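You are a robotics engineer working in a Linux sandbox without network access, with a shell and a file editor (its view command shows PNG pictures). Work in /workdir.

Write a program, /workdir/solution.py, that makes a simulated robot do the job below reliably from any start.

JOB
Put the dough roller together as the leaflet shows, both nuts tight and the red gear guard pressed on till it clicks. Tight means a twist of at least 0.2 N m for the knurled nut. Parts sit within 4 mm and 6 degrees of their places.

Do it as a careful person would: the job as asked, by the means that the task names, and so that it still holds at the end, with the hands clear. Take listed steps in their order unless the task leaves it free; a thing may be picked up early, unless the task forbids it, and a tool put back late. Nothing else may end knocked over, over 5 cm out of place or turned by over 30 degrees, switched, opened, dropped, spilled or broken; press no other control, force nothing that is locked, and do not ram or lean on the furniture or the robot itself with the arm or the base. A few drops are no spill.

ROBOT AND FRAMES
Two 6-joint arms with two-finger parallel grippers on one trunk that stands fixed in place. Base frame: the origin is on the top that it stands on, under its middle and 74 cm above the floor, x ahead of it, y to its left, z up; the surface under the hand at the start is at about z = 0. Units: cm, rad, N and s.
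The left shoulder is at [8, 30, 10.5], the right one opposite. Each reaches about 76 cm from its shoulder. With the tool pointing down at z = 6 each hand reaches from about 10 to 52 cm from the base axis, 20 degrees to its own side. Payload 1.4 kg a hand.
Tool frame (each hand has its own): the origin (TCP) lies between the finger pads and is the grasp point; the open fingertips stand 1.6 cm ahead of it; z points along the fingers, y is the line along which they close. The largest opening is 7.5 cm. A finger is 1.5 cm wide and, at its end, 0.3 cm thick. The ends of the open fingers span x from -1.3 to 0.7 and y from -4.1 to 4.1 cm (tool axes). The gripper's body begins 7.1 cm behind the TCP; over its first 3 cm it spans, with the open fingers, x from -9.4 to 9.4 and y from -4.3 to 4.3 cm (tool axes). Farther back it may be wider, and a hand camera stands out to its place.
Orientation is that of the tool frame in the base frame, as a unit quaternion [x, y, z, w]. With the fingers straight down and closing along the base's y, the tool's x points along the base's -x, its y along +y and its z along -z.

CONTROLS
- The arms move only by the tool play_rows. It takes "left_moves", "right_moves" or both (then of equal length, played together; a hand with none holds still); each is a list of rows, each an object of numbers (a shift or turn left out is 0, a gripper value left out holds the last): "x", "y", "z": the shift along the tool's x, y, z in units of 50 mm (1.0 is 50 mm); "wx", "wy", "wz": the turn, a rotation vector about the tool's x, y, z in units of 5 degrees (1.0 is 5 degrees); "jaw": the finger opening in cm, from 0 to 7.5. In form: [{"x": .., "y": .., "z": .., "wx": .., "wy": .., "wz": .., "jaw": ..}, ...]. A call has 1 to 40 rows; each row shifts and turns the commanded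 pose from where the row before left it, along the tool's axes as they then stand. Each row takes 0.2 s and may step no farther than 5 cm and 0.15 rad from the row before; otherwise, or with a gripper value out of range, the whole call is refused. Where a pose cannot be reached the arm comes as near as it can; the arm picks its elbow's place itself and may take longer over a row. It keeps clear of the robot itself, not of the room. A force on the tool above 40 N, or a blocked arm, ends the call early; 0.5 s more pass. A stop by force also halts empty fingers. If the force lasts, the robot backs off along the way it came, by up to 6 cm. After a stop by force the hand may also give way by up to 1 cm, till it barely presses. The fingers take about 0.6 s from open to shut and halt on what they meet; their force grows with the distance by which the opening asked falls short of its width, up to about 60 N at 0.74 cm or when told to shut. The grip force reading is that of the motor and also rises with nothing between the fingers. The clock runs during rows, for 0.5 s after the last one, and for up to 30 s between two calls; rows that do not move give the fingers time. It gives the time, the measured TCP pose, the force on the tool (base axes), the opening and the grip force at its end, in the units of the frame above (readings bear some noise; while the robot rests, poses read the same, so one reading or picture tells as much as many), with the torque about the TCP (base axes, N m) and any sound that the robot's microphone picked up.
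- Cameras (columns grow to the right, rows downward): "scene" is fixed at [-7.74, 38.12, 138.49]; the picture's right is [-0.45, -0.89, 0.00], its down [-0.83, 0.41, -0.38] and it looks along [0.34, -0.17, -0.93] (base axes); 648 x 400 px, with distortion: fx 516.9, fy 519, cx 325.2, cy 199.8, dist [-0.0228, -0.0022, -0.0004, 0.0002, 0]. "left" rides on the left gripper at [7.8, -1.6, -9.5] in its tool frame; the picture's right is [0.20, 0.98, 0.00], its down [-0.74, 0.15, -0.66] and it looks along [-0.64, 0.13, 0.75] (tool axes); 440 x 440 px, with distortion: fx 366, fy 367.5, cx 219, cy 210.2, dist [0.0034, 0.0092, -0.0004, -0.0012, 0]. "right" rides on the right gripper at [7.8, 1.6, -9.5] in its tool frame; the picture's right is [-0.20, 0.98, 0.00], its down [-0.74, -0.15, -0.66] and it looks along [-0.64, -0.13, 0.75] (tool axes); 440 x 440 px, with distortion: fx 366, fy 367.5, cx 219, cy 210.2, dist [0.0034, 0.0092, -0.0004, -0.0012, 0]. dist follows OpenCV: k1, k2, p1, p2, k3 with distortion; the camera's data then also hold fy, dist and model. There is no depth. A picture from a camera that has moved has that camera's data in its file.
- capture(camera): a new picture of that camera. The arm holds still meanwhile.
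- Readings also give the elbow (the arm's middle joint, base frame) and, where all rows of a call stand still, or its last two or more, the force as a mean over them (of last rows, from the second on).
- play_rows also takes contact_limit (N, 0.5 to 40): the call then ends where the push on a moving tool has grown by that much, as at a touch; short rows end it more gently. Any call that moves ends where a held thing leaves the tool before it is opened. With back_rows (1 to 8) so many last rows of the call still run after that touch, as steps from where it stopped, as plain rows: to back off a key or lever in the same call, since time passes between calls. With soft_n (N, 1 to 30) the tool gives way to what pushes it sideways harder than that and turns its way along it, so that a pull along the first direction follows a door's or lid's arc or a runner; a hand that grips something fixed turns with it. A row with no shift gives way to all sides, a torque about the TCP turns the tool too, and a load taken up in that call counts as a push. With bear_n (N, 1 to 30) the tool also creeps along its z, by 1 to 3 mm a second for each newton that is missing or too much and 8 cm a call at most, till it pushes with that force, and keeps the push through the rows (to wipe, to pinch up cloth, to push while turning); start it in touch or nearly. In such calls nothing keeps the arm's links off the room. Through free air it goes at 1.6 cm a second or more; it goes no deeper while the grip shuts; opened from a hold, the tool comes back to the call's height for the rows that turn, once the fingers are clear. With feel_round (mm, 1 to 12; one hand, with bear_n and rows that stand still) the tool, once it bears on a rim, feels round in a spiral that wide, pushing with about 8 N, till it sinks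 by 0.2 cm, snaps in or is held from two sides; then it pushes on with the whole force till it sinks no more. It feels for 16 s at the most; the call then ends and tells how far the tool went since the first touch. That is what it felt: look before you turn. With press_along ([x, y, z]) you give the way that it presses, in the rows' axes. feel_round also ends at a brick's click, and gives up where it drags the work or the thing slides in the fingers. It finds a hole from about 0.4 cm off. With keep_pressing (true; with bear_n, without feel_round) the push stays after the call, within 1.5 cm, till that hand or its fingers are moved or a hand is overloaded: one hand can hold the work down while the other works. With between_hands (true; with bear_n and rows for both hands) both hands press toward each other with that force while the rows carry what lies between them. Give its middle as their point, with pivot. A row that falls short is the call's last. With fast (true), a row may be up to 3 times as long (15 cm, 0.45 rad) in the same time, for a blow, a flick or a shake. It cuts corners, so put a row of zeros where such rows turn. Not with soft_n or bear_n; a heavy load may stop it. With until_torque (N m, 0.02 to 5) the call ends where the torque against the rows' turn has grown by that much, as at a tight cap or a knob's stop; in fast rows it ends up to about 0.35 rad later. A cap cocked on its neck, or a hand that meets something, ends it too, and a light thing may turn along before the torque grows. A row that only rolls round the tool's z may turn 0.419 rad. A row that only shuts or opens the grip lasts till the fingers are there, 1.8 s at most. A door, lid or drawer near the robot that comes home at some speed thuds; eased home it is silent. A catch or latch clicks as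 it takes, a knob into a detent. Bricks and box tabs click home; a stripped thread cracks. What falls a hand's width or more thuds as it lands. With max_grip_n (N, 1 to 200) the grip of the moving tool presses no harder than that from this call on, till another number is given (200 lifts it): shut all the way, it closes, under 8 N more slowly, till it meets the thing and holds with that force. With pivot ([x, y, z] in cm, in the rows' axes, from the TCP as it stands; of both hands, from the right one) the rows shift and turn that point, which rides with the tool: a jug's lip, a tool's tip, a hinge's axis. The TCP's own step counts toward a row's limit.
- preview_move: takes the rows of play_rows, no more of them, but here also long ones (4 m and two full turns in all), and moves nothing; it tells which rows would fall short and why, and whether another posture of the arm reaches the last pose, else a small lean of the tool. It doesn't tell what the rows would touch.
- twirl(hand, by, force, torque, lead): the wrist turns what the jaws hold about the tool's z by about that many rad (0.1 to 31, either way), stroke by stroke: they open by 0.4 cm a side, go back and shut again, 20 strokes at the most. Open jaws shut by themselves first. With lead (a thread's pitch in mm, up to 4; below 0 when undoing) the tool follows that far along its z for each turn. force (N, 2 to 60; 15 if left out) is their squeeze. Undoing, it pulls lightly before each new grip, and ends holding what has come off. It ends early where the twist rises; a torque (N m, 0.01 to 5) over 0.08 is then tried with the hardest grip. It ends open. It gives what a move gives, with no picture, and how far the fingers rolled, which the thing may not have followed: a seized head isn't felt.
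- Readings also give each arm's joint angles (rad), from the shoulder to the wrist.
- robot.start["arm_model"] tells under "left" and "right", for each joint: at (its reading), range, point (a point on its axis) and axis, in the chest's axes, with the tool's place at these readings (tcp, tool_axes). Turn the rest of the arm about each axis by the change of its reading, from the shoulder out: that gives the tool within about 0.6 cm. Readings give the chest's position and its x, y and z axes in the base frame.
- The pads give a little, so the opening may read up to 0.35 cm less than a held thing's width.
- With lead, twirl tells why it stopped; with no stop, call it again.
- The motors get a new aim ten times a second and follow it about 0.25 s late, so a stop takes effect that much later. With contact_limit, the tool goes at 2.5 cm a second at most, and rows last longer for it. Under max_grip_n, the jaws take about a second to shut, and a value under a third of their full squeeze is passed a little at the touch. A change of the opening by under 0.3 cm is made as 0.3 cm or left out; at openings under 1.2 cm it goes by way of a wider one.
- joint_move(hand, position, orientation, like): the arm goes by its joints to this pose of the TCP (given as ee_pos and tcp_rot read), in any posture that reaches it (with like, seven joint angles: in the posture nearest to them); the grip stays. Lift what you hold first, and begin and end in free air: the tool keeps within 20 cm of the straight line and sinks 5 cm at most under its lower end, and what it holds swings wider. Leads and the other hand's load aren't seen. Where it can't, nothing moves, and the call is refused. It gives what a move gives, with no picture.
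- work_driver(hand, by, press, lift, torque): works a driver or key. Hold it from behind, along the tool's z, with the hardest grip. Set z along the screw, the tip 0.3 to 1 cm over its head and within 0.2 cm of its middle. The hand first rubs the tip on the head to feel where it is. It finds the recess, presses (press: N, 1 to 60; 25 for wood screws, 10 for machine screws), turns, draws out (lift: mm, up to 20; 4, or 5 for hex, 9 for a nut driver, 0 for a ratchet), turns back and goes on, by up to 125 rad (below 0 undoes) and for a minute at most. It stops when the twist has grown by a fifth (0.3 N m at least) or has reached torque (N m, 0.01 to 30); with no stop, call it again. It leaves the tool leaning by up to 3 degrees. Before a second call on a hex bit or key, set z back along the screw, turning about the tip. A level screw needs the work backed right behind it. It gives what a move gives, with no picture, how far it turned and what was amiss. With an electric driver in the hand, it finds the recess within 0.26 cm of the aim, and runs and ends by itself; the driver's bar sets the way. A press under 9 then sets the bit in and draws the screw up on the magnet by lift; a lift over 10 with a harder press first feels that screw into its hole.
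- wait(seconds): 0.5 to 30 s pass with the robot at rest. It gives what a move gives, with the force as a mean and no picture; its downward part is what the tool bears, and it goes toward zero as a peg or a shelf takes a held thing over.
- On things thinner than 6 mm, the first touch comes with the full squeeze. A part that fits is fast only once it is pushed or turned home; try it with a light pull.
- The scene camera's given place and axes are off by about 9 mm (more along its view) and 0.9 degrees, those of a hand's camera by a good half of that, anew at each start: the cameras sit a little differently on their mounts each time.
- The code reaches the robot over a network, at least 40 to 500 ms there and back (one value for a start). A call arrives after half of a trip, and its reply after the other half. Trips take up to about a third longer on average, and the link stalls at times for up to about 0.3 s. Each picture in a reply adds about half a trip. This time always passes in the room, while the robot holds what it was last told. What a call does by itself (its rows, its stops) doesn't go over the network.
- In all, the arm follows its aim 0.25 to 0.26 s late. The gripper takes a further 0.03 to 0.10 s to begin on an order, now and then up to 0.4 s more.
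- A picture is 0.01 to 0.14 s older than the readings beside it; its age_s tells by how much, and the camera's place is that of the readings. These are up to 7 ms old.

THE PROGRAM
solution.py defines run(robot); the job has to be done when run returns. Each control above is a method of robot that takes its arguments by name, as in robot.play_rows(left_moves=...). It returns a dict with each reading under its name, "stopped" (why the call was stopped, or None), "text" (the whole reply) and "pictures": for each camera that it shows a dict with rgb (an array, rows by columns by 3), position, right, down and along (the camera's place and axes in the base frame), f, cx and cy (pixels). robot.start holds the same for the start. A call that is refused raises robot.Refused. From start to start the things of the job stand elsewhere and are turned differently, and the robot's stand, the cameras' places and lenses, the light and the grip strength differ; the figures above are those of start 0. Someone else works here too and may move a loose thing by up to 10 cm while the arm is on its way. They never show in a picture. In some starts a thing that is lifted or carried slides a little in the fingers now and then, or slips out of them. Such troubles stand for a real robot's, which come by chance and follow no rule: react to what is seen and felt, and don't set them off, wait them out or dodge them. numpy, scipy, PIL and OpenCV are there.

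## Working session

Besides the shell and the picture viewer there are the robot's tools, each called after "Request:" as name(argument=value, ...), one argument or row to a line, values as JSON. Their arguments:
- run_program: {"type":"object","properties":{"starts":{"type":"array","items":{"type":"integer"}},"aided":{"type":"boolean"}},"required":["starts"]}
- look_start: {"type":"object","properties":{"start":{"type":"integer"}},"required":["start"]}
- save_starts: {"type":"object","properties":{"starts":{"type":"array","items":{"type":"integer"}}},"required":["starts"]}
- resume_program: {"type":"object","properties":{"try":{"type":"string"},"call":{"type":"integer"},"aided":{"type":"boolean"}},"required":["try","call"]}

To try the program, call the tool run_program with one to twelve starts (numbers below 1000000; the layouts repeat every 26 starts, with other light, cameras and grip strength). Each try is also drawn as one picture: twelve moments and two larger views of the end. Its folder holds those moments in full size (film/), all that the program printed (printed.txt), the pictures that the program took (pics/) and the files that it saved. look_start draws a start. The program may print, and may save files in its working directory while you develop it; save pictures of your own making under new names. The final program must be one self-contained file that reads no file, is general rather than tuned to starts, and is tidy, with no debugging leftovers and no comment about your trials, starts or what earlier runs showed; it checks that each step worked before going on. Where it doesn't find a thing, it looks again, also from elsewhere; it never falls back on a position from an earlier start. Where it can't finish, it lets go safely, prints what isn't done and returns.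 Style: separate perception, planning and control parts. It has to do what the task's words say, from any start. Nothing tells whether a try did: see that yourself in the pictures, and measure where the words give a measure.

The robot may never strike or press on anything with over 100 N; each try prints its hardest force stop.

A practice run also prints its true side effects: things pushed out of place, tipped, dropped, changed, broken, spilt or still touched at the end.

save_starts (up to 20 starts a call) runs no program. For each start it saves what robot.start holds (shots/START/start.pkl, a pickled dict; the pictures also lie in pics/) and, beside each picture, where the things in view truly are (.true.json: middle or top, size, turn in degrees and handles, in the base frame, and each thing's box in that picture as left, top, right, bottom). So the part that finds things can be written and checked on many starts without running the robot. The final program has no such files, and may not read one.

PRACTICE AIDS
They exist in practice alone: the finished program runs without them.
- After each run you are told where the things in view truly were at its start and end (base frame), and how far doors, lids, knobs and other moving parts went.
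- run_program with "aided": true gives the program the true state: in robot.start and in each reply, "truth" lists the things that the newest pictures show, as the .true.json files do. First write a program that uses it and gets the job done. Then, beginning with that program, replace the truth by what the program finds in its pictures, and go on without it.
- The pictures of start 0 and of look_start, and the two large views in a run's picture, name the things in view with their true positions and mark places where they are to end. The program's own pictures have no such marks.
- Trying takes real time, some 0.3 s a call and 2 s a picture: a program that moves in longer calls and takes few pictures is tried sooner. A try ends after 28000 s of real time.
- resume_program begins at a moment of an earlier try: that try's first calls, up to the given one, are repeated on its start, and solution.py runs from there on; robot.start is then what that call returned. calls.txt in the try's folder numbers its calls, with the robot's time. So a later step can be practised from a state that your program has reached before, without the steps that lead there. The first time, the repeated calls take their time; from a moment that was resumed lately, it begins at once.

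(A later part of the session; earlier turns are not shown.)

```bash
cd /workdir; cat src/e_calibration.py src/f_world.py src/g_sight.py
```

```text
# ======================================================================================
# Perception: where the hands truly are
# ======================================================================================

class Calibration:
    """Learns each arm's joint offsets and the shift of its foot from its camera's views of the frame."""

    SPREAD = np.r_[np.array([0.6, 0.7, 0.5, 2.0, 1.3, 2.6]) * DEG, 0.45, 0.3, 0.12]
    FRAME_SPREAD = np.array([0.3, 0.3, 1.5 * DEG])
    TOOL_SAG = pose((-0.12, 0.0, -0.15))
    PIVOT = pose((0, 0, 8))
    SLOP = np.diag(np.r_[[0.06] * 3, [0.1 * DEG] * 3] ** 2)

    def __init__(self):
        self.errors = {side: np.zeros(9) for side in SIDES}
        self.start_over(np.eye(4))

    def start_over(self, frame):
        """Begins anew from the pose at which the frame has been found."""
        self.found_at, self.frame_error, self.views = np.array([*frame[:2, 3], yaw_of(frame)]), np.zeros(3), []

    def true_tool(self, side, q, errors=None):
        errors = self.errors[side] if errors is None else errors
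        return pose(errors[6:]) @ tool_at(side, q + errors[:6]) @ self.TOOL_SAG

    def posture(self, side, T):
        """The joint readings at which the tool truly has this pose (or these poses)."""
        errors = self.errors[side]
        return posture_for(side, pose(-errors[6:]) @ T @ inv(self.TOOL_SAG)) - errors[:6]

    def count(self, side):
        return sum(view[0] == side for view in self.views)

    @property
    def frame(self):
        return flat_pose(*self.found_at + self.frame_error)

    def add(self, side, q, seen, information):
        """Takes in the frame's pose in the tool's axes, as seen at the joint readings q. Of many views from
        nearly one posture, only the newest counts."""
        spread = np.linalg.inv(carried(information, self.PIVOT) + np.eye(6)) + self.SLOP
        self.views = [view for view in self.views if view[0] != side or np.abs(view[1] - q).max() > 4 * DEG]
        self.views.append((side, q, seen @ self.PIVOT, np.linalg.cholesky(np.linalg.inv(spread)).T))
        self.solve()

    def solve(self):
        sides, postures, seen, weights = (np.array(column) for column in zip(*self.views))

        def misfit(x):
            tools = np.zeros_like(seen)
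            for side, errors in zip(SIDES, x[:18].reshape(2, 9) * self.SPREAD):
                tools[sides == side] = self.true_tool(side, postures[sides == side], errors)
            D = inv(flat_pose(*self.found_at + x[18:] * self.FRAME_SPREAD) @ self.PIVOT) @ tools @ seen
            steps = np.c_[D[:, :3, 3], Rotation.from_matrix(D[:, :3, :3]).as_rotvec()]
            return np.r_[np.einsum('nij,nj->ni', weights, steps).ravel(), x]

        x = np.r_[np.concatenate([self.errors[side] / self.SPREAD for side in SIDES]), self.frame_error / self.FRAME_SPREAD]
        for loss in ('linear', 'soft_l1'):
            x = least_squares(misfit, x, loss=loss, f_scale=2.5, max_nfev=10).x
        self.errors = dict(zip(SIDES, x[:18].reshape(2, 9) * self.SPREAD))
        self.frame_error = x[18:] * self.FRAME_SPREAD


# ======================================================================================
# What is known
# ======================================================================================

class Setback(Exception):
    """Something did not work out; the job takes stock and tries again in another way."""


class Lost(Setback):
    """A part is no longer where it was; the job takes stock and goes after it."""


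@dataclass(eq=False)
class Hold:
    """A thing between the fingers, and its pose in the tool's axes."""
    thing: Thing
    pose: np.ndarray
    width: float


class World:
    """What is known about the robot and the things around it. `seated` tells which thing each step has put on the frame,
    `slack` how far those that are not yet fast stand above their seats, `strayed` where a part of a kind was lost,
    and `spots` where the bare table is within reach."""

    def __init__(self):
        self.calibration = Calibration()
        self.things, self.seated, self.slack, self.strayed = [], {}, {}, {}
        self.postures, self.openings, self.holds = {}, {}, dict.fromkeys(SIDES)
        self.outline, self.spots = None, None

    @property
    def frame(self):
        return next((thing for thing in self.things if thing.kind is FRAME), None)

    def tool(self, side):
        return self.calibration.true_tool(side, self.postures[side])

    def seat(self, step):
        return shifted(self.frame.pose @ step.seat, UP * self.slack.get(step, 0))

    def is_done(self, step):
        return step in self.seated and step not in self.slack

    def open_steps(self, kind):
        return [step for stage in STAGES for step in stage if step.kind is kind and step not in self.seated]

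    def due_before(self, kind):
        """The parts that are yet to go on the frame before those of a kind do, as they will sit there."""
        earlier = itertools.takewhile(lambda stage: stage[0].kind is not kind, STAGES)
        return [Thing(step.kind, self.seat(step)) for stage in earlier for step in stage if step not in self.seated]

    def is_held(self, thing):
        return any(hold and hold.thing is thing for hold in self.holds.values())

    def loose(self, kind=None):
        """The things of a kind, or the parts of any kind, that are not yet on the frame."""
        return [thing for thing in self.things
                if (thing.kind is kind if kind else thing.kind.grips) and thing not in self.seated.values()]

    def missing(self):
        return [kind for group in BY_SIZE for kind in group for _ in range(kind.count - sum(t.kind is kind for t in self.things))]

    def add(self, kind, T):
        self.things.append(Thing(kind, T))
        if kind is FRAME:
            self.calibration.start_over(T)
            self.refresh()

    def set_in(self, step, thing):
        self.seated[step] = thing
        if step.kind is NUT:
            self.slack[step] = step.catch

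    def unseat(self, step):
        self.slack.pop(step, None)
        return self.seated.pop(step)

    def lose(self, thing):
        self.things.remove(thing)
        self.strayed[thing.kind] = thing.middle

    def drop(self, side):
        """Takes it that the held thing has fallen straight down, until a picture tells better."""
        thing, self.holds[side] = self.holds[side].thing, None
        thing.pose, thing.exact = shifted(thing.pose, -UP * thing.lowest), False
        self.strayed[thing.kind] = thing.middle

    def refresh(self):
        """Lets the frame follow the calibration, the seated parts the frame and the held ones their hands."""
        if self.frame:
            self.frame.pose = self.calibration.frame
            for step, thing in self.seated.items():
                thing.pose = self.seat(step)
        for side, hold in self.holds.items():
            if hold:
                hold.thing.pose = self.tool(side) @ hold.pose


# ======================================================================================
# Perception: keeping what is known up to date
# ======================================================================================

def size_rank(thing):
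    return next(rank for rank, group in enumerate(BY_SIZE) if thing.kind in group)


class Overview:
    """The table as the fixed camera has shown it. Where an arm is in the way, an earlier picture fills in."""

    def __init__(self, world, shot):
        self.world, self.picture, self.refuted = world, Picture(shot), []
        self.tint, self.known = np.zeros(self.picture.rgb.shape, np.float32), np.zeros(self.picture.veil.shape, bool)
        self.register()
        self.add(shot)

    def robot_solids(self):
        world = self.world
        arms = [arm_solids(side, world.postures[side] + world.calibration.errors[side][:6], world.openings[side]) for side in SIDES]
        return sum(arms + [hold.thing.bulk for hold in world.holds.values() if hold], MAST)

    def register(self):
        """Corrects the camera's given pose by where the robot's feet show."""
        picture, given = self.picture, inv(self.picture.pose)
        fitter = EdgeFitter(picture, FEET)
        picture.veil = picture.silhouette(self.robot_solids(), given)
        T = fitter.slide(given, 22)
        picture.veil = picture.silhouette(self.robot_solids(), T)
        trust = carried(firmness(0.6, 0.6, 0.9, 0.01, 0.01, 0.01), given)
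        picture.pose = inv(fitter.refine(T, given, trust, (3, 2, 1.4, 1, 0.8)).pose)

    def add(self, shot):
        picture = Picture(shot)
        picture.pose = self.picture.pose
        picture.veil = picture.silhouette(self.robot_solids() + COLUMNS + FEET.solids, inv(picture.pose), 4)
        fresh = picture.veil == 0
        self.tint[fresh], self.known[fresh] = tints_of(picture)[fresh], True
        self.world.outline = table_outline(picture, self.tint, self.known)
        grid = np.array([(x, y, 0) for x in range(-4, 72, 2) for y in range(-90, 91, 2)], float)
        out = np.min([np.linalg.norm(grid[:, :2] - shoulder(side)[:2], axis=1) for side in SIDES], 0)
        self.world.spots = grid[(out > 8) & (out < 62) & (depth_within(self.world.outline, grid) > 1)]

    def forget(self, thing):
        """Drops what the pictures showed of a thing, as it is about to be elsewhere."""
        self.known[self.picture.silhouette(thing.bulk, inv(self.picture.pose), 4) > 0] = False

    def shows(self, places):
        """Which places on the table have been seen, with nothing in front of them."""
        self.picture.veil = self.picture.silhouette([solid for thing in self.world.things if thing.kind is not LEAFLET
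                                                     for solid in thing.bulk], inv(self.picture.pose), 2) | ~self.known
        return self.picture.shows(self.picture.project(places))

    def take_stock(self):
        """Strikes off the things that the pictures no longer bear out, and searches for the missing ones."""
        world = self.world
        finder = Finder(self.picture, self.tint, self.known, world.outline)
        for thing in world.seated.values():
            finder.claim(thing)
        for thing in sorted(world.things, key=size_rank):
            if thing not in world.seated.values() and not world.is_held(thing):
                here, near = (finder.match(thing.kind, thing.pose, reach) for reach in (0.8, 3))
                least = max(Finder.GOOD, 0.75 * near.quality) if thing.kind is FRAME or not thing.exact else 0
                if here.seen > 0.5 and here.quality < least:
                    world.lose(thing)
                else:
                    finder.claim(thing)
        for find in finder.search(world.missing(), world.strayed, self.refuted):
            world.add(find.kind, find.pose)


class Sight:
    """Takes pictures and measures things in them."""

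    FOUND = 0.4

    def __init__(self, robot, world, arms):
        self.robot, self.world, self.arms = robot, world, arms
        self.overview = Overview(world, robot.start['pictures']['scene'])
        self.given, self.mounts, self.finger_shots = {}, {}, {side: [] for side in SIDES}
        for side in SIDES:
            picture = Picture(robot.start['pictures'][side])
            self.given[side] = inv(arms.read[side]) @ picture.pose
            self.learn_mount(side, picture)

    def overlook(self):
        self.overview.add(self.robot.capture(camera='scene')['pictures']['scene'])

    def learn_mount(self, side, picture):
        self.finger_shots[side].append(finger_fit(picture, self.given[side], self.world.openings[side]))
        self.mounts[side] = find_mount(self.given[side], self.finger_shots[side])

    def look(self, side):
        picture = Picture(self.robot.capture(camera=side)['pictures'][side])
        self.arms.note(side, picture.pose @ inv(self.given[side]))
        if not self.world.holds[side] and len(self.finger_shots[side]) < 8 and self.world.openings[side] > 3:
            self.learn_mount(side, picture)
        picture.side = side
        picture.pose = self.world.tool(side) @ self.mounts[side]
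        picture.veil = picture.silhouette(fingers(round(self.world.openings[side], 1)).solids, inv(self.mounts[side]), 3)
        picture.veil[385:] = 1
        return picture

    def finder(self, picture):
        small, other = picture.halved(), other_side(picture.side)
        robot = COLUMNS + FEET.solids + MAST + arm_solids(other, self.world.postures[other], self.world.openings[other])
        ahead = [solid for solid in robot if apply(inv(small.pose), solid.corners)[:, 2].min() > 1]
        small.veil |= small.silhouette(ahead, inv(small.pose), 2)
        return Finder(small, tints_of(small), small.veil == 0, self.world.outline)

    def fitter(self, picture, thing):
        """An edge fitter for a thing, which leaves out what other things hide of it."""
        eye, reach = picture.pose[:3, 3], thing.kind.shape.radius
        way, screens = thing.middle - eye, []
        for other in self.world.things:
            along = np.clip((other.middle - eye) @ way / (way @ way), 0, 1)
            if other is not thing and other.exact and np.linalg.norm(eye + along * way - other.middle) < reach + other.kind.shape.radius:
                screens.append((other.kind.shape, picture.local(other.pose)))
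        return EdgeFitter(picture, thing.kind.shape, screens)

    def frame_in(self, picture):
        """Measures the frame and learns from it where the hand is. Returns the frame's pose as this picture has it,
        or as it was known if the picture does not show it well."""
        world, side = self.world, picture.side
        fitter, T = self.fitter(picture, world.frame), picture.local(world.frame.pose)
        for loose in (False, True)[world.calibration.count(side) < 3:]:
            if loose:
                fit = fitter.refine(fitter.slide(T, 70), T, firmness(2, 2, 2, 0.1, 0.1, 0.1), (8, 6, 4, 3, 2, 1.4, 1, 0.8))
            else:
                fit = fitter.refine(T, T, firmness(0.4, 0.4, 0.4, 0.02, 0.02, 0.02))
            if fit.support > self.FOUND and fit.count > 150:
                world.calibration.add(side, world.postures[side], self.mounts[side] @ fit.pose, fit.information)
                world.frame.exact = True
                world.refresh()
                picture.pose = world.tool(side) @ self.mounts[side]
                return picture.pose @ fit.pose
        return world.frame.pose

    def held_in(self, picture):
        """Checks how the held part sits between the fingers, and follows it if it has slid. Returns whether it was found."""
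        hold, mount = self.world.holds[picture.side], self.mounts[picture.side]
        fitter, T = self.fitter(picture, hold.thing), inv(mount) @ hold.pose
        trust = carried(firmness(0.4, 0.05, 0.3, 0.01, 0.1, 0.01), hold.pose)
        best = fitter.refine(T, T, firmness(*[1e-5] * 6), (0.8,))
        for start, blurs in ((T, (3, 2, 1.4, 1, 0.8)), (fitter.slide(T, 40), (6, 4, 3, 2, 1.4, 1, 0.8))):
            fit = fitter.refine(start, T, trust, blurs)
            if fit.support > max(0.35, best.support + 0.03):
                best, hold.pose = fit, hold.thing.kind.twin_nearest(mount @ fit.pose, hold.pose)
        self.world.refresh()
        return best.support > 0.3

    def rest_fit(self, picture, thing, T, slant=0.02, reach=0):
        """The fit of a thing that lies about at the pose T, give or take a slant."""
        fitter, start = self.fitter(picture, thing), picture.local(T)
        trust = carried(firmness(1.5, 1.5, 0.4 + 4 * slant, slant, slant, 0.2), pose(R=T[:3, :3]))
        return fitter.refine(fitter.slide(start, reach) if reach else start, start, trust, (6, 4, 3, 2, 1.4, 1, 0.8))

    def thing_in(self, picture, thing, reach=0, support=FOUND):
        """Measures a thing near where it is thought to be. Returns whether it was found."""
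        fit = self.rest_fit(picture, thing, thing.pose, reach=reach)
        if fit.support > support:
            thing.pose, thing.exact = thing.kind.twin_nearest(picture.pose @ fit.pose, thing.pose), True
        return fit.support > support

    def recognise(self, picture, finder, thing):
        """Finds out how a loose thing lies, by its paint and its edges. Returns whether it was found."""
        kind, fit, best = thing.kind, Fit(thing.pose), 0
        finds = finder.finds_at(kind, finder.picture.project(thing.middle), 2.5, kind.ways if kind in self.world.strayed else kind.usual)
        for find in finds:
            if find.quality > 0.3 and find.score > 0.6 * finds[0].score:
                for yaw, slant in itertools.product(np.arange(0, kind.period(find.pose), np.pi), (0.02, 0.15)):
                    trial = self.rest_fit(picture, thing, turned(find.pose, apply(find.pose, kind.shape.middle), yaw), slant)
                    T = picture.pose @ trial.pose
                    merit = trial.support + 0.5 * finder.match(kind, T, 0.1).score / finds[0].score - 0.3 * slant + 0.03 * kind.is_upright(T)
                    if merit > best:
                        fit, best = trial, merit
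        if fit.support > self.FOUND:
            thing.pose, thing.exact = picture.pose @ fit.pose, True
            finder.claim(thing)
        return fit.support > self.FOUND

    def recognise_around(self, side, target):
        """Measures a loose part and what lies close to it. Returns whether the part was found."""
        picture, near = self.look(side), Space([target.bulk])
        finder = self.finder(picture)
        for thing in sorted(self.world.things, key=size_rank):
            if thing is not target and thing.kind is not LEAFLET and near.gaps(apply(thing.pose, part_skin(thing.kind, 1.5))) < Space.FAR:
                if thing.exact:
                    finder.claim(thing)
                elif finder.match(thing.kind, thing.pose, 0).seen > 0.6:
                    self.recognise(picture, finder, thing)
        return target.exact and self.thing_in(picture, target, 20) or self.recognise(picture, finder, target)

    def search_with(self, side):
        """Searches a hand's view for the missing things. Returns which of the table's spots it showed."""
        picture, world = self.look(side), self.world
        finder = self.finder(picture)
        for thing in world.things:
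            finder.claim(thing)
        finder.picture.veil = np.uint8(finder.scores['known'] == 0)
        for find in finder.search([kind for kind in world.missing() if kind.grips or kind is FRAME], world.missing()):
            if find.seen > 0.4:
                world.add(find.kind, find.pose)
        near = np.linalg.norm(world.spots - picture.pose[:3, 3], axis=1) < 60
        return near & finder.picture.shows(finder.picture.project(world.spots), 15)

    def off_seat(self, side, step, thing, support=FOUND):
        """Looks for a part at a step's seat. Returns its pose in the seat's axes, or None if it is not to be seen there."""
        picture = self.look(side)
        seat = self.frame_in(picture) @ step.seat
        thing.pose = shifted(seat, UP * self.world.slack.get(step, 0))
        return inv(seat) @ thing.pose if self.thing_in(picture, thing, support=support) else None
```

```bash
cd /workdir; cat src/h_space.py src/i_grips.py
```

```text
# ======================================================================================
# Planning: free space and paths
# ======================================================================================

def skin(solids, spacing):
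    """Points spread over the outside of solids."""
    points = []
    for solid in solids:
        low, high = solid.low, solid.high
        ahead_low, ahead_high = np.roll(low, -1, 0), np.roll(high, -1, 0)
        patches = list(zip(low, ahead_low, high, ahead_high))
        for end in (low, high):
            patches += [(a, b, end.mean(0), end.mean(0)) for a, b in zip(end, np.roll(end, -1, 0))]
        for a, b, c, d in patches:
            u, v = (np.linspace(0, 1, int(np.linalg.norm(e) / spacing * 2) + 2) for e in (b - a, c - a))
            u, v = u[:, None, None], v[None, :, None]
            points.append(((a + u * (b - a)) * (1 - v) + (c + u * (d - c)) * v).reshape(-1, 3))
    points = np.vstack(points)
    points = points[np.min([solid.depth(points) for solid in solids], 0) > -0.05]
    outermost = np.argsort(-np.linalg.norm(points - points.mean(0), axis=1), kind='stable')
    first = np.unique(np.floor(points[outermost] / spacing), axis=0, return_index=True)[1]
    return np.vstack([points[outermost[first]]] + [solid.corners for solid in solids if not solid.smooth])


@functools.lru_cache(200)
def hand_skin(side, opening, spacing):
    return skin(hand_solids(side, opening), spacing)


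@functools.lru_cache(2)
def hand_outline(side):
    """The outermost corners of the hand behind its fingers."""
    corners = np.vstack([solid.corners for solid in hand_solids(side, 4.0)])
    corners = corners[corners[:, 2] < -2]
    return corners[ConvexHull(corners).vertices]


@functools.lru_cache(50)
def part_skin(kind, spacing):
    return skin(kind.shape.solids, spacing)


class Space:
    """Obstacles, as groups of solids, and how far points stay from them."""

    FAR = 3.0

    def __init__(self, groups):
        self.groups = []
        for solids in groups:
            bounds = np.array([[solid.corners.min(0), solid.corners.max(0)] for solid in solids]) + [[-self.FAR], [self.FAR]]
            self.groups.append((bounds[:, 0].min(0), bounds[:, 1].max(0), list(zip(solids, bounds))))

    def gaps(self, points):
        """For each cloud of points (the last axis but one), its least distance from an obstacle."""
        flat = points.reshape(-1, 3)
        gap, low, high = np.full(len(flat), self.FAR), flat.min(0), flat.max(0)
        for group_low, group_high, members in self.groups:
            if (group_low < high).all() and (group_high > low).all():
                near = np.flatnonzero(((flat > group_low) & (flat < group_high)).all(1))
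                some = flat[near]
                for solid, (solid_low, solid_high) in members if len(near) else ():
                    inside = ((some > solid_low) & (some < solid_high)).all(1)
                    gap[near[inside]] = np.minimum(gap[near[inside]], solid.depth(some[inside]))
        return gap.reshape(points.shape[:-1]).min(-1)


def placed(points, poses):
    """A cloud of points at each of several poses."""
    poses = np.asarray(poses)
    return points @ np.swapaxes(poses[..., :3, :3], -1, -2) + poses[..., None, :3, 3]


SPHERE = unit(np.array([v for v in itertools.product((-1, 0, 1), repeat=3) if np.abs(v).sum() in (1, 3)], float))


class Surroundings:
    """How far one arm, with what it holds, stays from the table, the things there and to come, and the rest of the robot.
    With `alone`, the other arm is taken to be out of the way."""

    def __init__(self, world, side, without=(), alone=False, to_come=()):
        self.world, self.side, self.hold = world, side, world.holds[side]
        self.other = None if alone else world.postures[other_side(side)]
        self.space = Space([thing.bulk for thing in (*world.things, *to_come) if thing not in without and not world.is_held(thing)])

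    def own_gaps(self, postures, opening):
        """How far the hand and wrist stay from the zones that the robot keeps clear."""
        tools, joints = chain(self.side, postures)
        balls = hand_balls(self.side, round(opening, 1))
        ahead = turns(2, -SIDES[self.side] * postures[:, 0]) @ turns(1, postures[:, 1:4].sum(1) - np.pi) @ [6.5, 0, 0]
        points = np.hstack([placed(balls[:, :3], tools), joints[:, 2:], (joints[:, 3] + ahead)[:, None]])
        return (body_gaps(points, self.side, postures, self.other) - np.r_[balls[:, 3], 3.3, 3.55, 3.7]).min(-1)

    def gaps(self, postures, opening, *options, **named):
        return np.minimum(self.own_gaps(postures, opening), self.thing_gaps(postures, opening, *options, **named))

    def thing_gaps(self, postures, opening, spacing=0.9, loaded=True, floor=0.0):
        tools, joints = self.world.calibration.true_tool(self.side, postures), chain(self.side, postures)[1]
        hand, gaps = placed(hand_skin(self.side, round(opening, 1), spacing), tools), []
        if self.hold and loaded:
            part = placed(part_skin(self.hold.thing.kind, spacing), tools @ self.hold.pose)
            hand = np.hstack([hand, part])
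            gaps.append(body_gaps(part[:, ::5], self.side, postures, self.other).min(-1) + 0.5)
        shares = np.array([0.7, 1, 1.2, 1.4, 1.6, 1.8, 2, 2.5, 3])
        link = np.minimum(shares.astype(int), 2)
        axis = joints[:, link] + (shares - link)[:, None] * (joints[:, link + 1] - joints[:, link])
        arm = (axis[:, :, None] + 4.0 * SPHERE).reshape(len(postures), -1, 3)
        return np.min(gaps + [self.space.gaps(hand), self.space.gaps(arm), hand[..., 2].min(-1) - floor], 0)


def eased(world, side, T, about=None, leeway_wanted=0.04):
    """The posture for the tool pose T, leant outward about a point by as little as lets the arm reach it."""
    about = T[:3, 3] if about is None else about
    axis = unit(np.cross(about - shoulder(side), UP))
    poses = np.array([pose(about, rot_of(axis * a * DEG)) @ shifted(T, -about) for a in range(0, 62, 2)])
    postures = world.calibration.posture(side, poses)
    within = np.flatnonzero(leeway(postures) > leeway_wanted)
    return postures[within[0]] if len(within) else None


LEVERS = np.array([45.0, 45.0, 35.0, 24.0, 18.0, 11.0])


def travel_between(a, b):
    """About how far the hand's parts move between two postures."""
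    return np.linalg.norm((a - b) * LEVERS, axis=-1)


def find_path(world, side, goal, opening):
    """Postures that lead to the goal along straight lines in joint space, well clear of everything."""
    around, start, random = Surroundings(world, side), world.postures[side], np.random.default_rng(0)
    ends = np.array([start, goal])
    end_gaps, end_tools = around.gaps(ends, opening), world.calibration.true_tool(side, ends)
    raised = [eased(world, side, shifted(T, UP * height)) for T in end_tools for height in (2, 4, 7, 11, 16)]
    anchors = np.array([start, goal] + [q for q in raised if q is not None])

    def clear(postures, margin, growth):
        gone = travel_between(postures[:, None], ends).clip(0.5) - 0.5
        return around.gaps(postures, opening) >= np.minimum(margin, (end_gaps - 0.15 + growth * gone).min(1))

    for count, margin, growth in ((40, 2.2, 0.2), (120, 1.5, 0.08), (250, 0.8, 0.02)):
        a, b = anchors[random.integers(len(anchors), size=(2, count))]
        nodes = a + random.random((count, 1)) * (b - a) + random.normal(size=(count, 6)) * [0.2, 0.25, 0.25, 0.25, 0.15, 0.25]
        nodes = np.vstack([anchors[2:], nodes.clip(JOINT_RANGE[:, 0] + [0.1, 0.1, 0.3, 0.1, 0.2, 0.1], JOINT_RANGE[:, 1] - 0.1)])
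        nodes = np.vstack([ends, nodes[clear(nodes, margin, growth) & (tool_at(side, nodes)[:, 2, 2] < -0.2)]])
        lengths, checked = travel_between(nodes[:, None], nodes) + 2.0, set()
        while len(checked) < 2 * count:
            before = dijkstra(lengths, indices=1, return_predecessors=True)[1]
            route = [0]
            while route[-1] > 1 or len(route) == 1:
                route.append(before[route[-1]])
            if route[-1] < 0:
                break
            for i, j in zip(route, route[1:]):
                if frozenset((i, j)) not in checked:
                    checked.add(frozenset((i, j)))
                    if not clear(np.linspace(nodes[i], nodes[j], int(lengths[i, j] / 1.6) + 3), margin, growth).all():
                        lengths[i, j] = lengths[j, i] = np.inf
                        break
            else:
                return nodes[route[1:]]
    raise Setback('no free path for the %s arm' % side)


def parking(world, side, outward):
    """A folded posture, turned by about the given angle toward the arm's own side, that is clear of everything."""
    angles = outward * SIDES[side] + np.array([0, -10, 10, -20, 20, -35, -50, -70, -90]) * DEG * SIDES[side]
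    postures = posture_for(side, np.array([pose(shoulder(side) + [29 * np.cos(a), 29 * np.sin(a), 13.5], pointing(a, 25 * DEG))
                                           for a in angles]))
    return postures[Surroundings(world, side, alone=True).gaps(postures, FULL_OPENING).argmax()]


def viewpoint(world, side, mount, target, ranges, used):
    """A free posture, away from those used before, in which the hand's camera has a point well in view; or None."""
    random, tries = np.random.default_rng(len(used)), 600
    bearing = np.arctan2(*(target - shoulder(side))[1::-1])
    R = (turns(2, bearing + random.uniform(-0.6, 0.6, tries)) @ DOWN @ turns(1, -random.uniform(-0.15, 0.9, tries))
         @ turns(2, random.uniform(-1.9, 1.9, tries)))
    tools = np.tile(np.eye(4), (tries, 1, 1))
    seen = apply(mount, random.uniform(*ranges, (tries, 1)) * unit(np.array([0, -0.22, 1])))
    tools[:, :3, :3], tools[:, :3, 3] = R, target - np.einsum('nij,nj->ni', R, seen)
    postures, cameras = world.calibration.posture(side, tools), tools @ mount
    fine = (leeway(postures) > 0.06) & (cameras[:, 2, 2] < -0.55)
    for other in used:
        fine &= travel_between(postures, other) > 14
    if not fine.any():
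        return None
    postures, lines = postures[fine], target + np.linspace(0.1, 0.6, 20)[:, None] * (cameras[fine, None, :3, 3] - target)
    hidden = Space([thing.bulk for thing in world.things if np.linalg.norm(thing.middle - target) > 0.5]).gaps(lines) < 0
    around = Surroundings(world, side, alone=True)
    best_first = postures[np.argsort(travel_between(postures, world.postures[side]) + 100 * hidden)]
    return next((q for q in best_first if around.gaps(q[None], FULL_OPENING)[0] >= Space.FAR - 0.1), None)


# ======================================================================================
# Planning: grips, and stops on the table where no single grip will do
# ======================================================================================

APPROACH = 3.2
TIGHT_GAP, EASY_GAP = 0.8, 1.8


def backed_off(T, distance=APPROACH):
    """The tool drawn back upward, along the faces of the fingers."""
    return shifted(T, distance * unit(UP - T[2, 1] * T[:3, 1]))


def opened(width, gap):
    return min(FULL_OPENING, width + gap)


@functools.lru_cache(20)
def turning_grips(kind):
    """Those of a kind's turning grips in which it stays clear of the palm and the camera."""
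    return [grip for grip in kind.turning if all(
        kind.shape.depth(apply(grip.pose, hand_skin(side, round(opened(grip.width, EASY_GAP), 1), 0.9))).min() > 0.3 for side in SIDES)]


@dataclass(eq=False)
class Hop:
    """One carry of a thing, toward a step's seat or to it: the thing's pose before and after, as the grip takes it,
    and the cost of all the carries that it needs."""
    thing: Thing
    step: Step
    side: str
    grip: Grip
    start: np.ndarray
    goal: np.ndarray
    final: bool
    cost: float


class GripPlanner:
    """Finds the cheapest chain of carries that brings a thing to a step's seat. The places of a chain are where the
    thing is, its seat, and stops on the table. Each has a pose in which the thing is taken and one in which it is left;
    they differ where it is left aslant, to settle by itself."""

    START, SEAT = 0, 1
    TAKE, LEAVE = 0, 1
    HOP_COST, DEAD_END = 2.5, 100.0

    def __init__(self, world, thing, step, dislike=lambda side, grip: 0, must_stop=False):
        self.world, self.thing, self.step, self.kind = world, thing, step, thing.kind
        to_come = world.due_before(self.kind)
        self.must_stop = must_stop or bool(to_come)
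        self.upright = self.kind.is_upright(thing.pose)
        self.grips = [(side, grip) for side in SIDES for grip in self.kind.grips + ([] if self.upright else turning_grips(self.kind))]
        self.grips += [(side, Grip(inv(hold.pose), hold.width, 0.0)) for side, hold in world.holds.items() if hold and hold.thing is thing]
        self.dislike = np.array([self.HOP_COST + grip.cost + dislike(side, grip) for side, grip in self.grips])
        self.now = self.surroundings()
        self.later = self.surroundings(to_come=to_come) if to_come else self.now
        self.twins, self.checked = np.array(self.kind.twins), set()
        self.seat_way = [world.frame.pose[:3, :3] @ shift for shift in step.way]
        self.places = np.array([[thing.pose] * 2, [world.frame.pose @ step.seat] * 2])
        self.costs = np.full((2, 2, len(self.grips), len(self.twins)), np.inf)
        self.costs[self.SEAT, self.LEAVE] = self.reach_costs(self.places[1:, 0], self.seat_way)[0]
        if world.is_held(thing):
            self.costs[self.START, self.TAKE, -1, 0] = 0
            self.checked.add((self.START, self.TAKE, len(self.grips) - 1, 0))
        else:
            self.costs[self.START, self.TAKE] = self.reach_costs(self.places[:1, 0], [APPROACH * UP], min(0, thing.lowest))[0]

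    def surroundings(self, without=(), to_come=()):
        return {side: Surroundings(self.world, side, [self.thing, *without], True, to_come) for side in SIDES}

    def reach_costs(self, poses, way, floor=0.0):
        """For each of the thing's poses, each grip and each twin, how awkward it is for the arm; infinite if impossible."""
        tools = poses[:, None, None] @ (self.twins[None] @ np.array([grip.pose for _, grip in self.grips])[:, None])
        costs = np.full(tools.shape[:3], np.inf)
        for side in SIDES:
            out = np.linalg.norm(tools[..., :2, 3] - shoulder(side)[:2], axis=-1)
            likely = np.array([name == side for name, _ in self.grips])[:, None] & (tools[..., 2, 2] < 0.1) & (out < 72)
            T = tools[likely]
            low = [(T[:, 2, :3] @ points.T).min(-1) + T[:, 2, 3] - floor for points in (hand_outline(side), fingers(3.0).corners)]
            likely[likely] = (low[0] > 0.3) & (low[1] > -0.3)
            T = tools[likely]
            postures = np.array([self.world.calibration.posture(side, pose(shift) @ T) for shift in [0 * UP] + way])
            room, stretched = leeway(postures).min(0), np.maximum(0, 40 * DEG - postures[0, :, 2]) / (20 * DEG)
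            cost = 4 * np.maximum(0, 0.2 - room) + 2 * T[:, 2, 1] ** 2 + stretched ** 2
            costs[likely] = np.where(room > 0.045, cost + (np.maximum(0, np.abs(out[likely] - 30) - 10) / 20) ** 2, np.inf)
        return costs

    def room(self, around, place, action, index, twin):
        """How much room the hand has to spare when it takes or leaves the thing at a place, and the cost of its being little."""
        side, grip = self.grips[index]
        T = self.places[place, action] @ self.twins[twin] @ grip.pose
        tools = [T, backed_off(T, APPROACH / 2), backed_off(T)]
        if place == self.SEAT:
            tools = [T] + [shifted(T, share * shift) for shift in self.seat_way for share in (0.5, 1)]
        postures, opening = self.world.calibration.posture(side, np.array(tools)), opened(grip.width, TIGHT_GAP)
        own = around[side].own_gaps(postures, opening).min() if leeway(postures).min() > 0.02 else -np.inf
        if own < -0.6:
            return own, np.inf
        room = around[side].thing_gaps(postures, opening, 0.35, loaded=False, floor=-np.inf).min() - (0.08 if place == self.SEAT else 0.15)
        return min(own, room), np.inf if room < 0 else 4 * max(0, 1.2 - own, 1.2 - 3 * own) + 4 * max(0, 0.4 - room) * (place != self.SEAT)

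    def room_to_take(self, around, enough):
        """The most room that any grip has where the thing lies, up to what is enough."""
        best, costs = -np.inf, self.costs[self.START, self.TAKE] + self.dislike[:, None]
        for flat in np.argsort(costs, None)[:np.isfinite(costs).sum()]:
            best = max(best, self.room(around, self.START, self.TAKE, *np.unravel_index(flat, costs.shape))[0])
            if best >= enough:
                return enough
        return best

    def add_stops(self, count):
        """Adds free places on the table at which the thing can be put down and gripped anew."""
        random, shape, spots = np.random.default_rng(len(self.places)), self.kind.shape, self.world.spots
        rests = self.kind.rests[:1] if self.upright else self.kind.rests[:1] * 3 + self.kind.rests
        slants = [np.eye(3)] + ([] if self.upright or shape.radius > 5 else [turn(s * 15 * DEG) for turn in (rot_x, rot_y) for s in BOTH])
        pairs = np.array([[rest] + lying(shape, slant @ rest[:3, :3]) for rest in rests for slant in slants])
        off_robot = np.min([np.linalg.norm((spots - foot)[:, :2], axis=1) for foot in (*map(shoulder, SIDES), 0)], 0)
        spots = spots[(depth_within(self.world.outline, spots) > shape.radius + 5) & (off_robot > shape.radius + 14)]
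        stops = np.array([flat_pose(*spot[:2], random.uniform(-np.pi, np.pi)) @ pairs[random.integers(len(pairs))]
                          for spot in spots[random.integers(len(spots), size=4 * count)]])
        stops = stops[self.later['left'].space.gaps(placed(part_skin(self.kind, 1.5), stops[:, 0])) >= 2.5][:count]
        if len(stops):
            take = self.reach_costs(stops[:, self.TAKE], [APPROACH * UP])
            leave = self.reach_costs(stops[:, self.LEAVE], [APPROACH * UP]) if len(slants) > 1 else take
            way = sum(np.linalg.norm(stops[:, 0, :2, 3] - end[:2, 3], axis=1) for end in self.places[:2, 0]) / 100
            self.places = np.vstack([self.places, stops])
            self.costs = np.vstack([self.costs, np.stack([take, leave + way[:, None, None]], 1)])

    def cheapest(self, costs):
        """The cheapest chain, clear or not, as its cost and its carries (grip, from place, to place). One that does
        not get to the seat costs DEAD_END more."""
        take, leave = costs[:, self.TAKE] + self.dislike, costs[:, self.LEAVE]
        onward = [self.DEAD_END * (np.arange(len(take)) != self.SEAT)]
        for _ in range(3):
            onward.append(np.minimum(onward[-1], (take + (leave + onward[-1][:, None]).min(0)).min(1)))
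        place, total, chain = self.START, None, []
        for ahead in onward[::-1]:
            options = take[place] + leave + ahead[:, None]
            if self.must_stop and not chain:
                options[self.SEAT] = np.inf
            to, index = np.unravel_index(options.argmin(), options.shape)
            chain.append((index, place, to))
            place, total = to, total or options.min()
            if to == self.SEAT or total >= self.DEAD_END:
                break
        return total, chain

    def first_hop(self):
        """The first carry of the cheapest chain for which the hand has room throughout."""
        least = self.costs.min(-1)
        while True:
            total, chain = self.cheapest(least)
            if not np.isfinite(total):
                return None
            uses = [(place, action, index, self.costs[place, action, index].argmin())
                    for index, *places in chain for action, place in enumerate(places)]
            for use in uses:
                extra = 0 if use in self.checked else self.room(self.now if use[0] == self.START else self.later, *use)[1]
                self.checked.add(use)
                if extra:
                    self.costs[use] += extra
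                    least[use[:3]] = self.costs[use[:3]].min()
                    break
            else:
                start, goal = (self.places[place, action] @ self.twins[twin] for place, action, _, twin in uses[:2])
                return Hop(self.thing, self.step, *self.grips[uses[0][2]], start, goal, uses[1][0] == self.SEAT, total)


def best_hop(planners):
    """The best first carry that any of the planners finds, looking for stops on the table only if they are needed."""
    for count, good_enough in ((0, 2 * GripPlanner.HOP_COST + 0.8), (200, 12.0), (600, np.inf)):
        for planner in planners if count else ():
            planner.add_stops(count)
        hop = min(filter(None, (planner.first_hop() for planner in planners)), key=lambda hop: hop.cost, default=None)
        if hop and hop.cost < good_enough:
            break
    return hop


def about_to_be_shut_in(world):
    """A loose part that can be gripped now, but hardly once the parts that come before it are on the frame."""
    for thing in world.loose():
        if np.linalg.norm(thing.middle - world.frame.middle) < 30 and world.due_before(thing.kind):
            planner = GripPlanner(world, thing, world.open_steps(thing.kind)[0])
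            later = planner.room_to_take(planner.later, 0.4)
            if later < 0.4 and planner.room_to_take(planner.now, 0.6) > max(0, later + 0.1):
                return thing
    return None


def crowding(world, thing):
    """A loose part that leaves the hand no room to grip the thing."""
    planner = GripPlanner(world, thing, world.open_steps(thing.kind)[0])
    near = [other for other in world.loose() if other is not thing and np.linalg.norm(other.middle - thing.middle) < 20]
    near.sort(key=lambda other: np.linalg.norm(other.middle - thing.middle))
    return next((other for other in near if planner.room_to_take(planner.surroundings([other]), 0.1) > 0), None)


def has_room(world, side, T):
    """Whether the hand, as it now holds a thing, can be at the tool pose T."""
    posture, around = world.calibration.posture(side, T), Surroundings(world, side, alone=True)
    return leeway(posture) > 0 and around.space.gaps(apply(T, hand_skin(side, round(world.openings[side], 1), 0.35))) > -0.15


def widest_opening(world, side, thing, T, width):
    """How far the fingers may be open on their way down to the tool pose T."""
    postures = world.calibration.posture(side, np.array([T, backed_off(T, APPROACH / 2)]))
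    around = Surroundings(world, side, [thing], alone=True)
    for gap in (EASY_GAP, (EASY_GAP + TIGHT_GAP) / 2):
        if leeway(postures).min() > 0 and around.gaps(postures, opened(width, gap), 0.35, floor=-1).min() > 0.3 \
                and around.own_gaps(postures, opened(width, gap)).min() > 1:
            return opened(width, gap)
    return opened(width, TIGHT_GAP)


def lifted_gaps(thing, others, heights):
    """How far a thing stays from others when it is lifted by each of the heights."""
    poses = [shifted(thing.pose, UP * height) for height in heights]
    return Space([other.bulk for other in others if other is not thing]).gaps(placed(part_skin(thing.kind, 0.5), poses))


def lying_on(world, thing):
    """A loose part that would come along or fall if the thing were lifted."""
    return next((other for other in world.loose() if lifted_gaps(thing, [other], np.arange(0.7, 4, 0.3)).min() < -0.12), None)


def lift_to_clear(world, thing):
    """How far a thing has to be lifted straight up to be free of the frame and all else."""
    heights = np.arange(APPROACH - 0.3, 10)
    return heights[(lifted_gaps(thing, world.things, heights) > 0.35).argmax()]


def circling(world, side, nut, T, place):
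    """The tool's poses round a nut's axis, clockwise from T, and at which of them the arm can be."""
    tools = np.array([turned(T, place, a) for a in np.arange(60) * -6 * DEG])
    postures = world.calibration.posture(side, tools)
    fine = leeway(postures) > 0.05
    if fine.any():
        around = Surroundings(world, side, [nut], alone=True)
        opening = opened(NUT_WIDTH, TIGHT_GAP)
        fine[fine] = (around.gaps(postures[fine], opening, 0.5, loaded=False) > 0.15) & (around.own_gaps(postures[fine], opening) > 0.8)
    return tools, fine


def longest_stroke(world, side, nut):
    """The tool's poses, counted from the nut's place, for the longest clockwise stroke that a grip allows."""
    best, best_score, place = [], -np.inf, nut.pose[:3, 3]
    for grip in NUT.grips:
        tools, fine = circling(world, side, nut, pose(place) @ grip.pose, place)
        for first in np.flatnonzero(fine & ~np.roll(fine, 1)):
            count = np.roll(fine, -first).argmin()
            if count - 2 * grip.cost > best_score:
                best, best_score = pose(-place) @ np.roll(tools, -first, 0)[:count], count - 2 * grip.cost
    return best
```

```bash
cd /workdir; cat src/j_arms.py src/k_scout.py
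```

```text
# ======================================================================================
# Control: moving the arms
# ======================================================================================

OUT_OF_REACH = 'out of reach'


def row_for(step):
    return dict(zip(('x', 'y', 'z', 'wx', 'wy', 'wz'), map(float, np.r_[step[:3] / 5, step[3:] / (5 * DEG)])))


def rows_between(A, B):
    shift, turn = distance(A, B)
    poses = [blend(A, B, t) for t in np.linspace(0, 1, int(max(shift / 4.8, turn / 0.145)) + 2)]
    return [row_for(step_to(a, b)) for a, b in zip(poses, poses[1:])]


def paced(count):
    """Shares of a way of `count` full steps, with shorter steps at both ends."""
    rows = int(np.ceil(count)) + 3
    steps = np.minimum(np.minimum(np.arange(1, rows + 1), np.arange(rows, 0, -1)), 3.0)
    return np.cumsum(steps) / steps.sum()


class Arms:
    """Moves the arms. Every move starts from the measured pose, so an error left by one is made good by the next."""

    def __init__(self, robot, world):
        self.robot, self.world, self.read, self.asked, self.forces, self.sounds = robot, world, {}, {}, {}, ''
        self.take(robot.start)

    def take(self, reply):
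        self.sounds += str(reply.get('heard') or '')
        for side in SIDES:
            self.world.openings[side], self.forces[side] = reply[side + '_opening'], np.array(reply[side + '_contact_force'])
            self.world.postures[side] = np.delete(reply[side + '_joint angles'], 2)
            self.note(side, pose(reply[side + '_ee_pos'], Rotation.from_quat(reply[side + '_tcp_rot']).as_matrix()))

    def note(self, side, read):
        """Takes in the tool's pose as it reads, which tells the joint angles more finely than their own readings do."""
        self.read[side], posture = read, posture_for(side, read)
        if np.abs(posture - self.world.postures[side]).max() < 0.05:
            self.world.postures[side] = posture
        self.world.refresh()

    def send(self, side, rows, **options):
        try:
            reply = self.robot.play_rows(**{side + '_moves': rows}, **options)
        except self.robot.Refused as refusal:
            raise Setback('a move was refused: %s' % refusal)
        self.take(reply)
        hold = self.world.holds[side]
        if hold and self.world.openings[side] < min(0.4 * hold.width, 0.5):
            self.world.drop(side)
            raise Lost('the %s slipped out of the fingers' % hold.thing.kind.name)
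        return reply

    def play(self, side, poses, jaw=None, pressing=False, **options):
        """Takes the tool through poses, given as they are to read. Returns why it stopped early, if it did.
        After `pressing`, the next move starts from the last pose asked."""
        start = self.asked.pop(side, self.read[side])
        rows = [row for a, b in zip([start] + poses, poses) for row in rows_between(a, b)]
        if jaw is not None:
            rows[0]['jaw'] = float(jaw)
        for k in range(0, len(rows), 40):
            reply = self.send(side, rows[k:k + 40], **options)
            if reply['stopped']:
                return reply['stopped']
            if any(OUT_OF_REACH in key for key in reply):
                return OUT_OF_REACH
        if pressing:
            self.asked[side] = poses[-1]
        return None

    def set_jaw(self, side, opening, **options):
        self.send(side, [{'jaw': float(opening)}, {}], **options)

    def shut_on(self, side, width, squeeze=200):
        """Shuts the fingers. Returns whether they have met something of this width."""
        self.set_jaw(side, 0, max_grip_n=squeeze)
        return max(width - 0.55, 0.4 * width) < self.world.openings[side] < width + 0.3

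    def follow(self, side, postures, jaw=None):
        """Goes along straight lines in joint space."""
        poses = []
        for a, b in zip([self.world.postures[side], *postures], postures):
            tools = tool_at(side, np.linspace(a, b, 9))
            shift, turn = 8 * np.max([distance(*pair) for pair in zip(tools, tools[1:])], 0)
            poses += list(tool_at(side, a + paced(max(shift / 3.5, turn / 0.13))[:, None] * (b - a)))
        return self.play(side, poses, jaw)

    def is_at(self, side, posture):
        shift, turn = distance(self.read[side], tool_at(side, posture))
        return shift < 1.5 and turn < 4 * DEG

    def travel(self, side, goal, jaw=None):
        """Goes to a posture by a free path."""
        if goal is None:
            raise Setback('the %s arm does not reach' % side)
        for _ in range(3):
            stopped = self.follow(side, find_path(self.world, side, goal, max(self.world.openings[side], jaw or 0)), jaw)
            if stopped and stopped != OUT_OF_REACH:
                raise Setback('the %s arm was stopped: %s' % (side, stopped))
            if self.is_at(side, goal):
                return
        raise Setback('the %s arm fell short' % side)

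    def travel_to(self, side, T, jaw=None):
        self.travel(side, eased(self.world, side, T), jaw)

    def park(self, side, outward=65 * DEG):
        goal = parking(self.world, side, outward)
        if not self.is_at(side, goal):
            self.travel(side, goal)

    def reading_for(self, side, T):
        posture = self.world.calibration.posture(side, T)
        if leeway(posture) < -0.04:
            raise Setback('the %s arm does not reach' % side)
        return tool_at(side, posture)

    def glide(self, side, T, pace=1.5, jaw=None, **options):
        """Goes to a true pose in a straight line, by `pace` cm a row at most."""
        start, goal = self.read[side], self.reading_for(side, T)
        shift, turn = distance(start, goal)
        count = int(max(shift / pace, turn / 0.07)) + 1
        return self.play(side, [blend(start, goal, (k + 1) / count) for k in range(count)], jaw, **options)

    def settle(self, side, T, limit=None):
        """Goes to a pose, by feel if a limit is given, and again while friction leaves the tool off it. Returns the miss."""
        for _ in range(3):
            free = self.feel_to(side, T, limit) if limit else not self.glide(side, T)
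            miss = distance(self.world.tool(side), T)[0]
            if miss < 0.35 or not free:
                break
        return miss

    def reaches(self, side, T):
        return leeway(self.world.calibration.posture(side, T)) > 0.04

    def within_reach(self, side, T):
        """The tool pose T, leant where the arm would not reach it otherwise; if nothing helps, the pose that the tool has."""
        goal = eased(self.world, side, T, leeway_wanted=0.015)
        return self.world.tool(side) if goal is None else self.world.calibration.true_tool(side, goal)

    def rise(self, side, height):
        """Draws the tool back upward."""
        T = self.world.tool(side)
        self.through(side, [self.within_reach(side, backed_off(T, h)) for h in np.linspace(0, height, int(height / 1.2) + 2)[1:]])

    def through(self, side, poses, **options):
        return self.play(side, [self.reading_for(side, T) for T in poses], **options)

    def feel_to(self, side, T, limit, pace=0.5):
        """Glides until something stops the tool. The joints' friction can feign a touch, so it tries again while it gets on."""
        for attempt in range(5):
            before = self.world.tool(side)
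            if not self.glide(side, T, pace, contact_limit=limit):
                return True
            if attempt and distance(before, self.world.tool(side))[0] < 0.2:
                break
        return False

    def tap(self, side, T, depth, stir=0.0):
        """Shakes the joints' friction off just above the pose T, then sinks below it by `depth`. With `stir` it goes on
        in a spiral that wide, so that a part that has landed beside its hole finds it."""
        fading, share = np.linspace(0.9, 0, 10), np.linspace(0, 1, 21 if stir else 1)[1:]
        shifts = [(0, 0, 0.3)] * 2 + [(0.55 * f * np.cos(14 * f), 0.55 * f * np.sin(14 * f), 0.3) for f in fading]
        shifts += [(0, 0, z) for z in np.linspace(0.3, -depth, 8)[1:]]
        shifts += [(stir * min(1, 2 * s, 6 - 6 * s) * np.cos(18 * s), stir * min(1, 2 * s, 6 - 6 * s) * np.sin(18 * s), -depth) for s in share]
        top = self.reading_for(side, T)
        return self.play(side, [shifted(top, shift) for shift in shifts], pressing=True)

    def press(self, side, depth):
        """Asks the tool to go lower than it was last asked to; against something firm, that makes it press harder."""
        return self.play(side, [shifted(self.asked.get(side, self.read[side]), -UP * depth)], pressing=True)

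    def unload(self, side):
        """Stops pressing, and stays where the tool is."""
        if side in self.asked:
            self.play(side, [self.read[side]])


# ======================================================================================
# Control: looking for things
# ======================================================================================

SURVEY_ANGLES = (65 * DEG, 20 * DEG, 105 * DEG)


def sits(step, off):
    """Whether a part with this pose in its seat's axes is in its place; a nut may be anywhere on its stud."""
    corners = step.kind.shape.corners
    moved = apply(off, corners) - corners - UP * np.clip(off[2, 3], 0, STUD_TOP - step.seat[2, 3]) * (step.kind is NUT)
    return np.linalg.norm(moved.mean(0)) < 0.45 and np.linalg.norm(moved, axis=1).max() < 0.75


class Scout:
    """Moves the arms so that the cameras show what is needed. One arm works at a time, while the other is parked."""

    def __init__(self, world, arms, sight):
        self.world, self.arms, self.sight, self.overview = world, arms, sight, sight.overview
        self.working, self.searched = None, collections.defaultdict(collections.Counter)

    def stand_back(self, outward=SURVEY_ANGLES[0]):
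        for side in sorted(SIDES, key=lambda side: side != self.working):
            self.arms.park(side, outward)

    def take_stock(self):
        self.sight.overlook()
        self.overview.take_stock()

    def survey(self):
        """Finds what is on the table, moving the arms out of the fixed camera's way."""
        self.overview.take_stock()
        for side in SIDES:
            self.arms.rise(side, max(0, 20 - self.world.tool(side)[2, 3]))
        for angle in SURVEY_ANGLES:
            self.stand_back(angle)
            self.world.things.clear()
            self.take_stock()
            if not any(kind.grips or kind is FRAME for kind in self.world.missing()):
                break

    def view(self, target, sides, used=()):
        """Brings the camera of one of these arms to where it shows a point, away from the postures used before.
        Returns that arm's side, or None."""
        for ranges, side in itertools.product(((20, 30), (30, 50), (45, 75)), sides):
            posture = viewpoint(self.world, side, self.sight.mounts[side], target, ranges, used)
            if posture is not None:
                self.arms.park(other_side(side))
                self.working = side
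                self.arms.travel(side, posture)
                return side
        return None

    def views(self, target, sides, count):
        """Goes to one view of a point after the other, and yields the side of the arm that has it."""
        used = []
        while len(used) < count and (side := self.view(target, sides, used)):
            used.append(self.world.postures[side])
            yield side

    def nearer_first(self, point):
        return sorted(SIDES, key=lambda side: np.linalg.norm(point - shoulder(side)))

    def take_over(self, side):
        """Lets an arm work. The first time, it looks at the frame from a few places to learn how its readings are off."""
        self.arms.park(other_side(side))
        self.working, calibration = side, self.world.calibration
        for _ in () if calibration.count(side) else self.views(self.world.frame.middle, [side], 7):
            self.sight.frame_in(self.sight.look(side))
            if calibration.count(side) >= 3:
                break

    def inspect(self, thing, hop):
        """Measures a loose part closely: from above the grip that is planned, or else from wherever it shows."""
        side = hop.side if hop else self.nearer_first(thing.middle)[0]
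        self.take_over(side)
        above = eased(self.world, side, backed_off(hop.start @ hop.grip.pose, 7)) if hop else None
        if above is not None and Surroundings(self.world, side).gaps(above[None], FULL_OPENING)[0] > 0.8:
            self.arms.travel(side, above, max(4.0, opened(hop.grip.width, EASY_GAP)))
            if self.sight.recognise_around(side, thing):
                return
        if not any(self.sight.recognise_around(viewer, thing) for viewer in self.views(thing.middle, [side, other_side(side)], 1)):
            self.overview.refuted.append(thing)
            self.overview.forget(thing)
            self.world.lose(thing)
            raise Lost('the %s is not where it was' % thing.kind.name)

    def confirm(self, side, step):
        """Checks that the part that has just been let go sits in its place."""
        thing, seen = self.world.seated[step], None
        for _ in itertools.chain([side], self.views(thing.middle, [side], 2)):
            off = self.sight.off_seat(side, step, thing)
            if off is not None:
                if sits(step, off):
                    return
                seen = off
        self.world.unseat(step)
        if seen is None:
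            self.world.lose(thing)
            raise Lost('the %s is not to be seen on the frame' % thing.kind.name)
        thing.pose = self.world.seat(step) @ seen
        raise Setback('the %s does not sit in its place' % thing.kind.name)

    def find(self, kind):
        """Sees to it that a loose thing of this kind is known: by the fixed camera if it can, or else by the hands' cameras."""
        for angle in SURVEY_ANGLES:
            if not self.world.loose(kind):
                self.stand_back(angle)
                self.take_stock()
        if not self.world.loose(kind) and not self.hunt(kind):
            self.overview.refuted.clear()
            raise Setback('no %s is to be found' % kind.name)

    def found_seated(self, step):
        """Looks whether a part that has gone astray has ended up in its place after all."""
        world, thing = self.world, Thing(step.kind, self.world.seat(step))
        for side in self.views(thing.middle, self.nearer_first(thing.middle), 2):
            off = self.sight.off_seat(side, step, thing, 0.5)
            if off is not None:
                thing.pose = world.seat(step) @ off
                world.things.append(thing)
                if sits(step, off) and step.kind is not GUARD:
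                    world.set_in(step, thing)
                return True
        return False

    def hunt(self, kind):
        """Looks over the table with the hands' cameras: first where the fixed one cannot see, and where the part was lost."""
        world, spots = self.world, self.world.spots
        doubt = np.where(self.overview.shows(spots), 0.1, 1.0)
        if kind in world.strayed:
            near_frame = world.frame and np.linalg.norm((world.strayed[kind] - world.frame.middle)[:2]) < 14
            if near_frame and any(self.found_seated(step) for step in world.open_steps(kind)):
                return True
            doubt *= 1 + 20 * np.exp(-np.linalg.norm((spots - world.strayed[kind])[:, :2], axis=1) / 8)
        close, searched = cKDTree(spots).query_ball_point(spots, 7), self.searched[kind]
        for _ in range(8):
            left = doubt * 0.2 ** np.array([searched[tuple(spot)] for spot in spots])
            target = np.argmax([left[some].sum() for some in close])
            searched.update(map(tuple, spots[close[target]]))
            if side := self.view(spots[target], self.nearer_first(spots[target])):
                searched.update(map(tuple, spots[self.sight.search_with(side)]))
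                if world.loose(kind):
                    searched.clear()
                    return True
        return False
```

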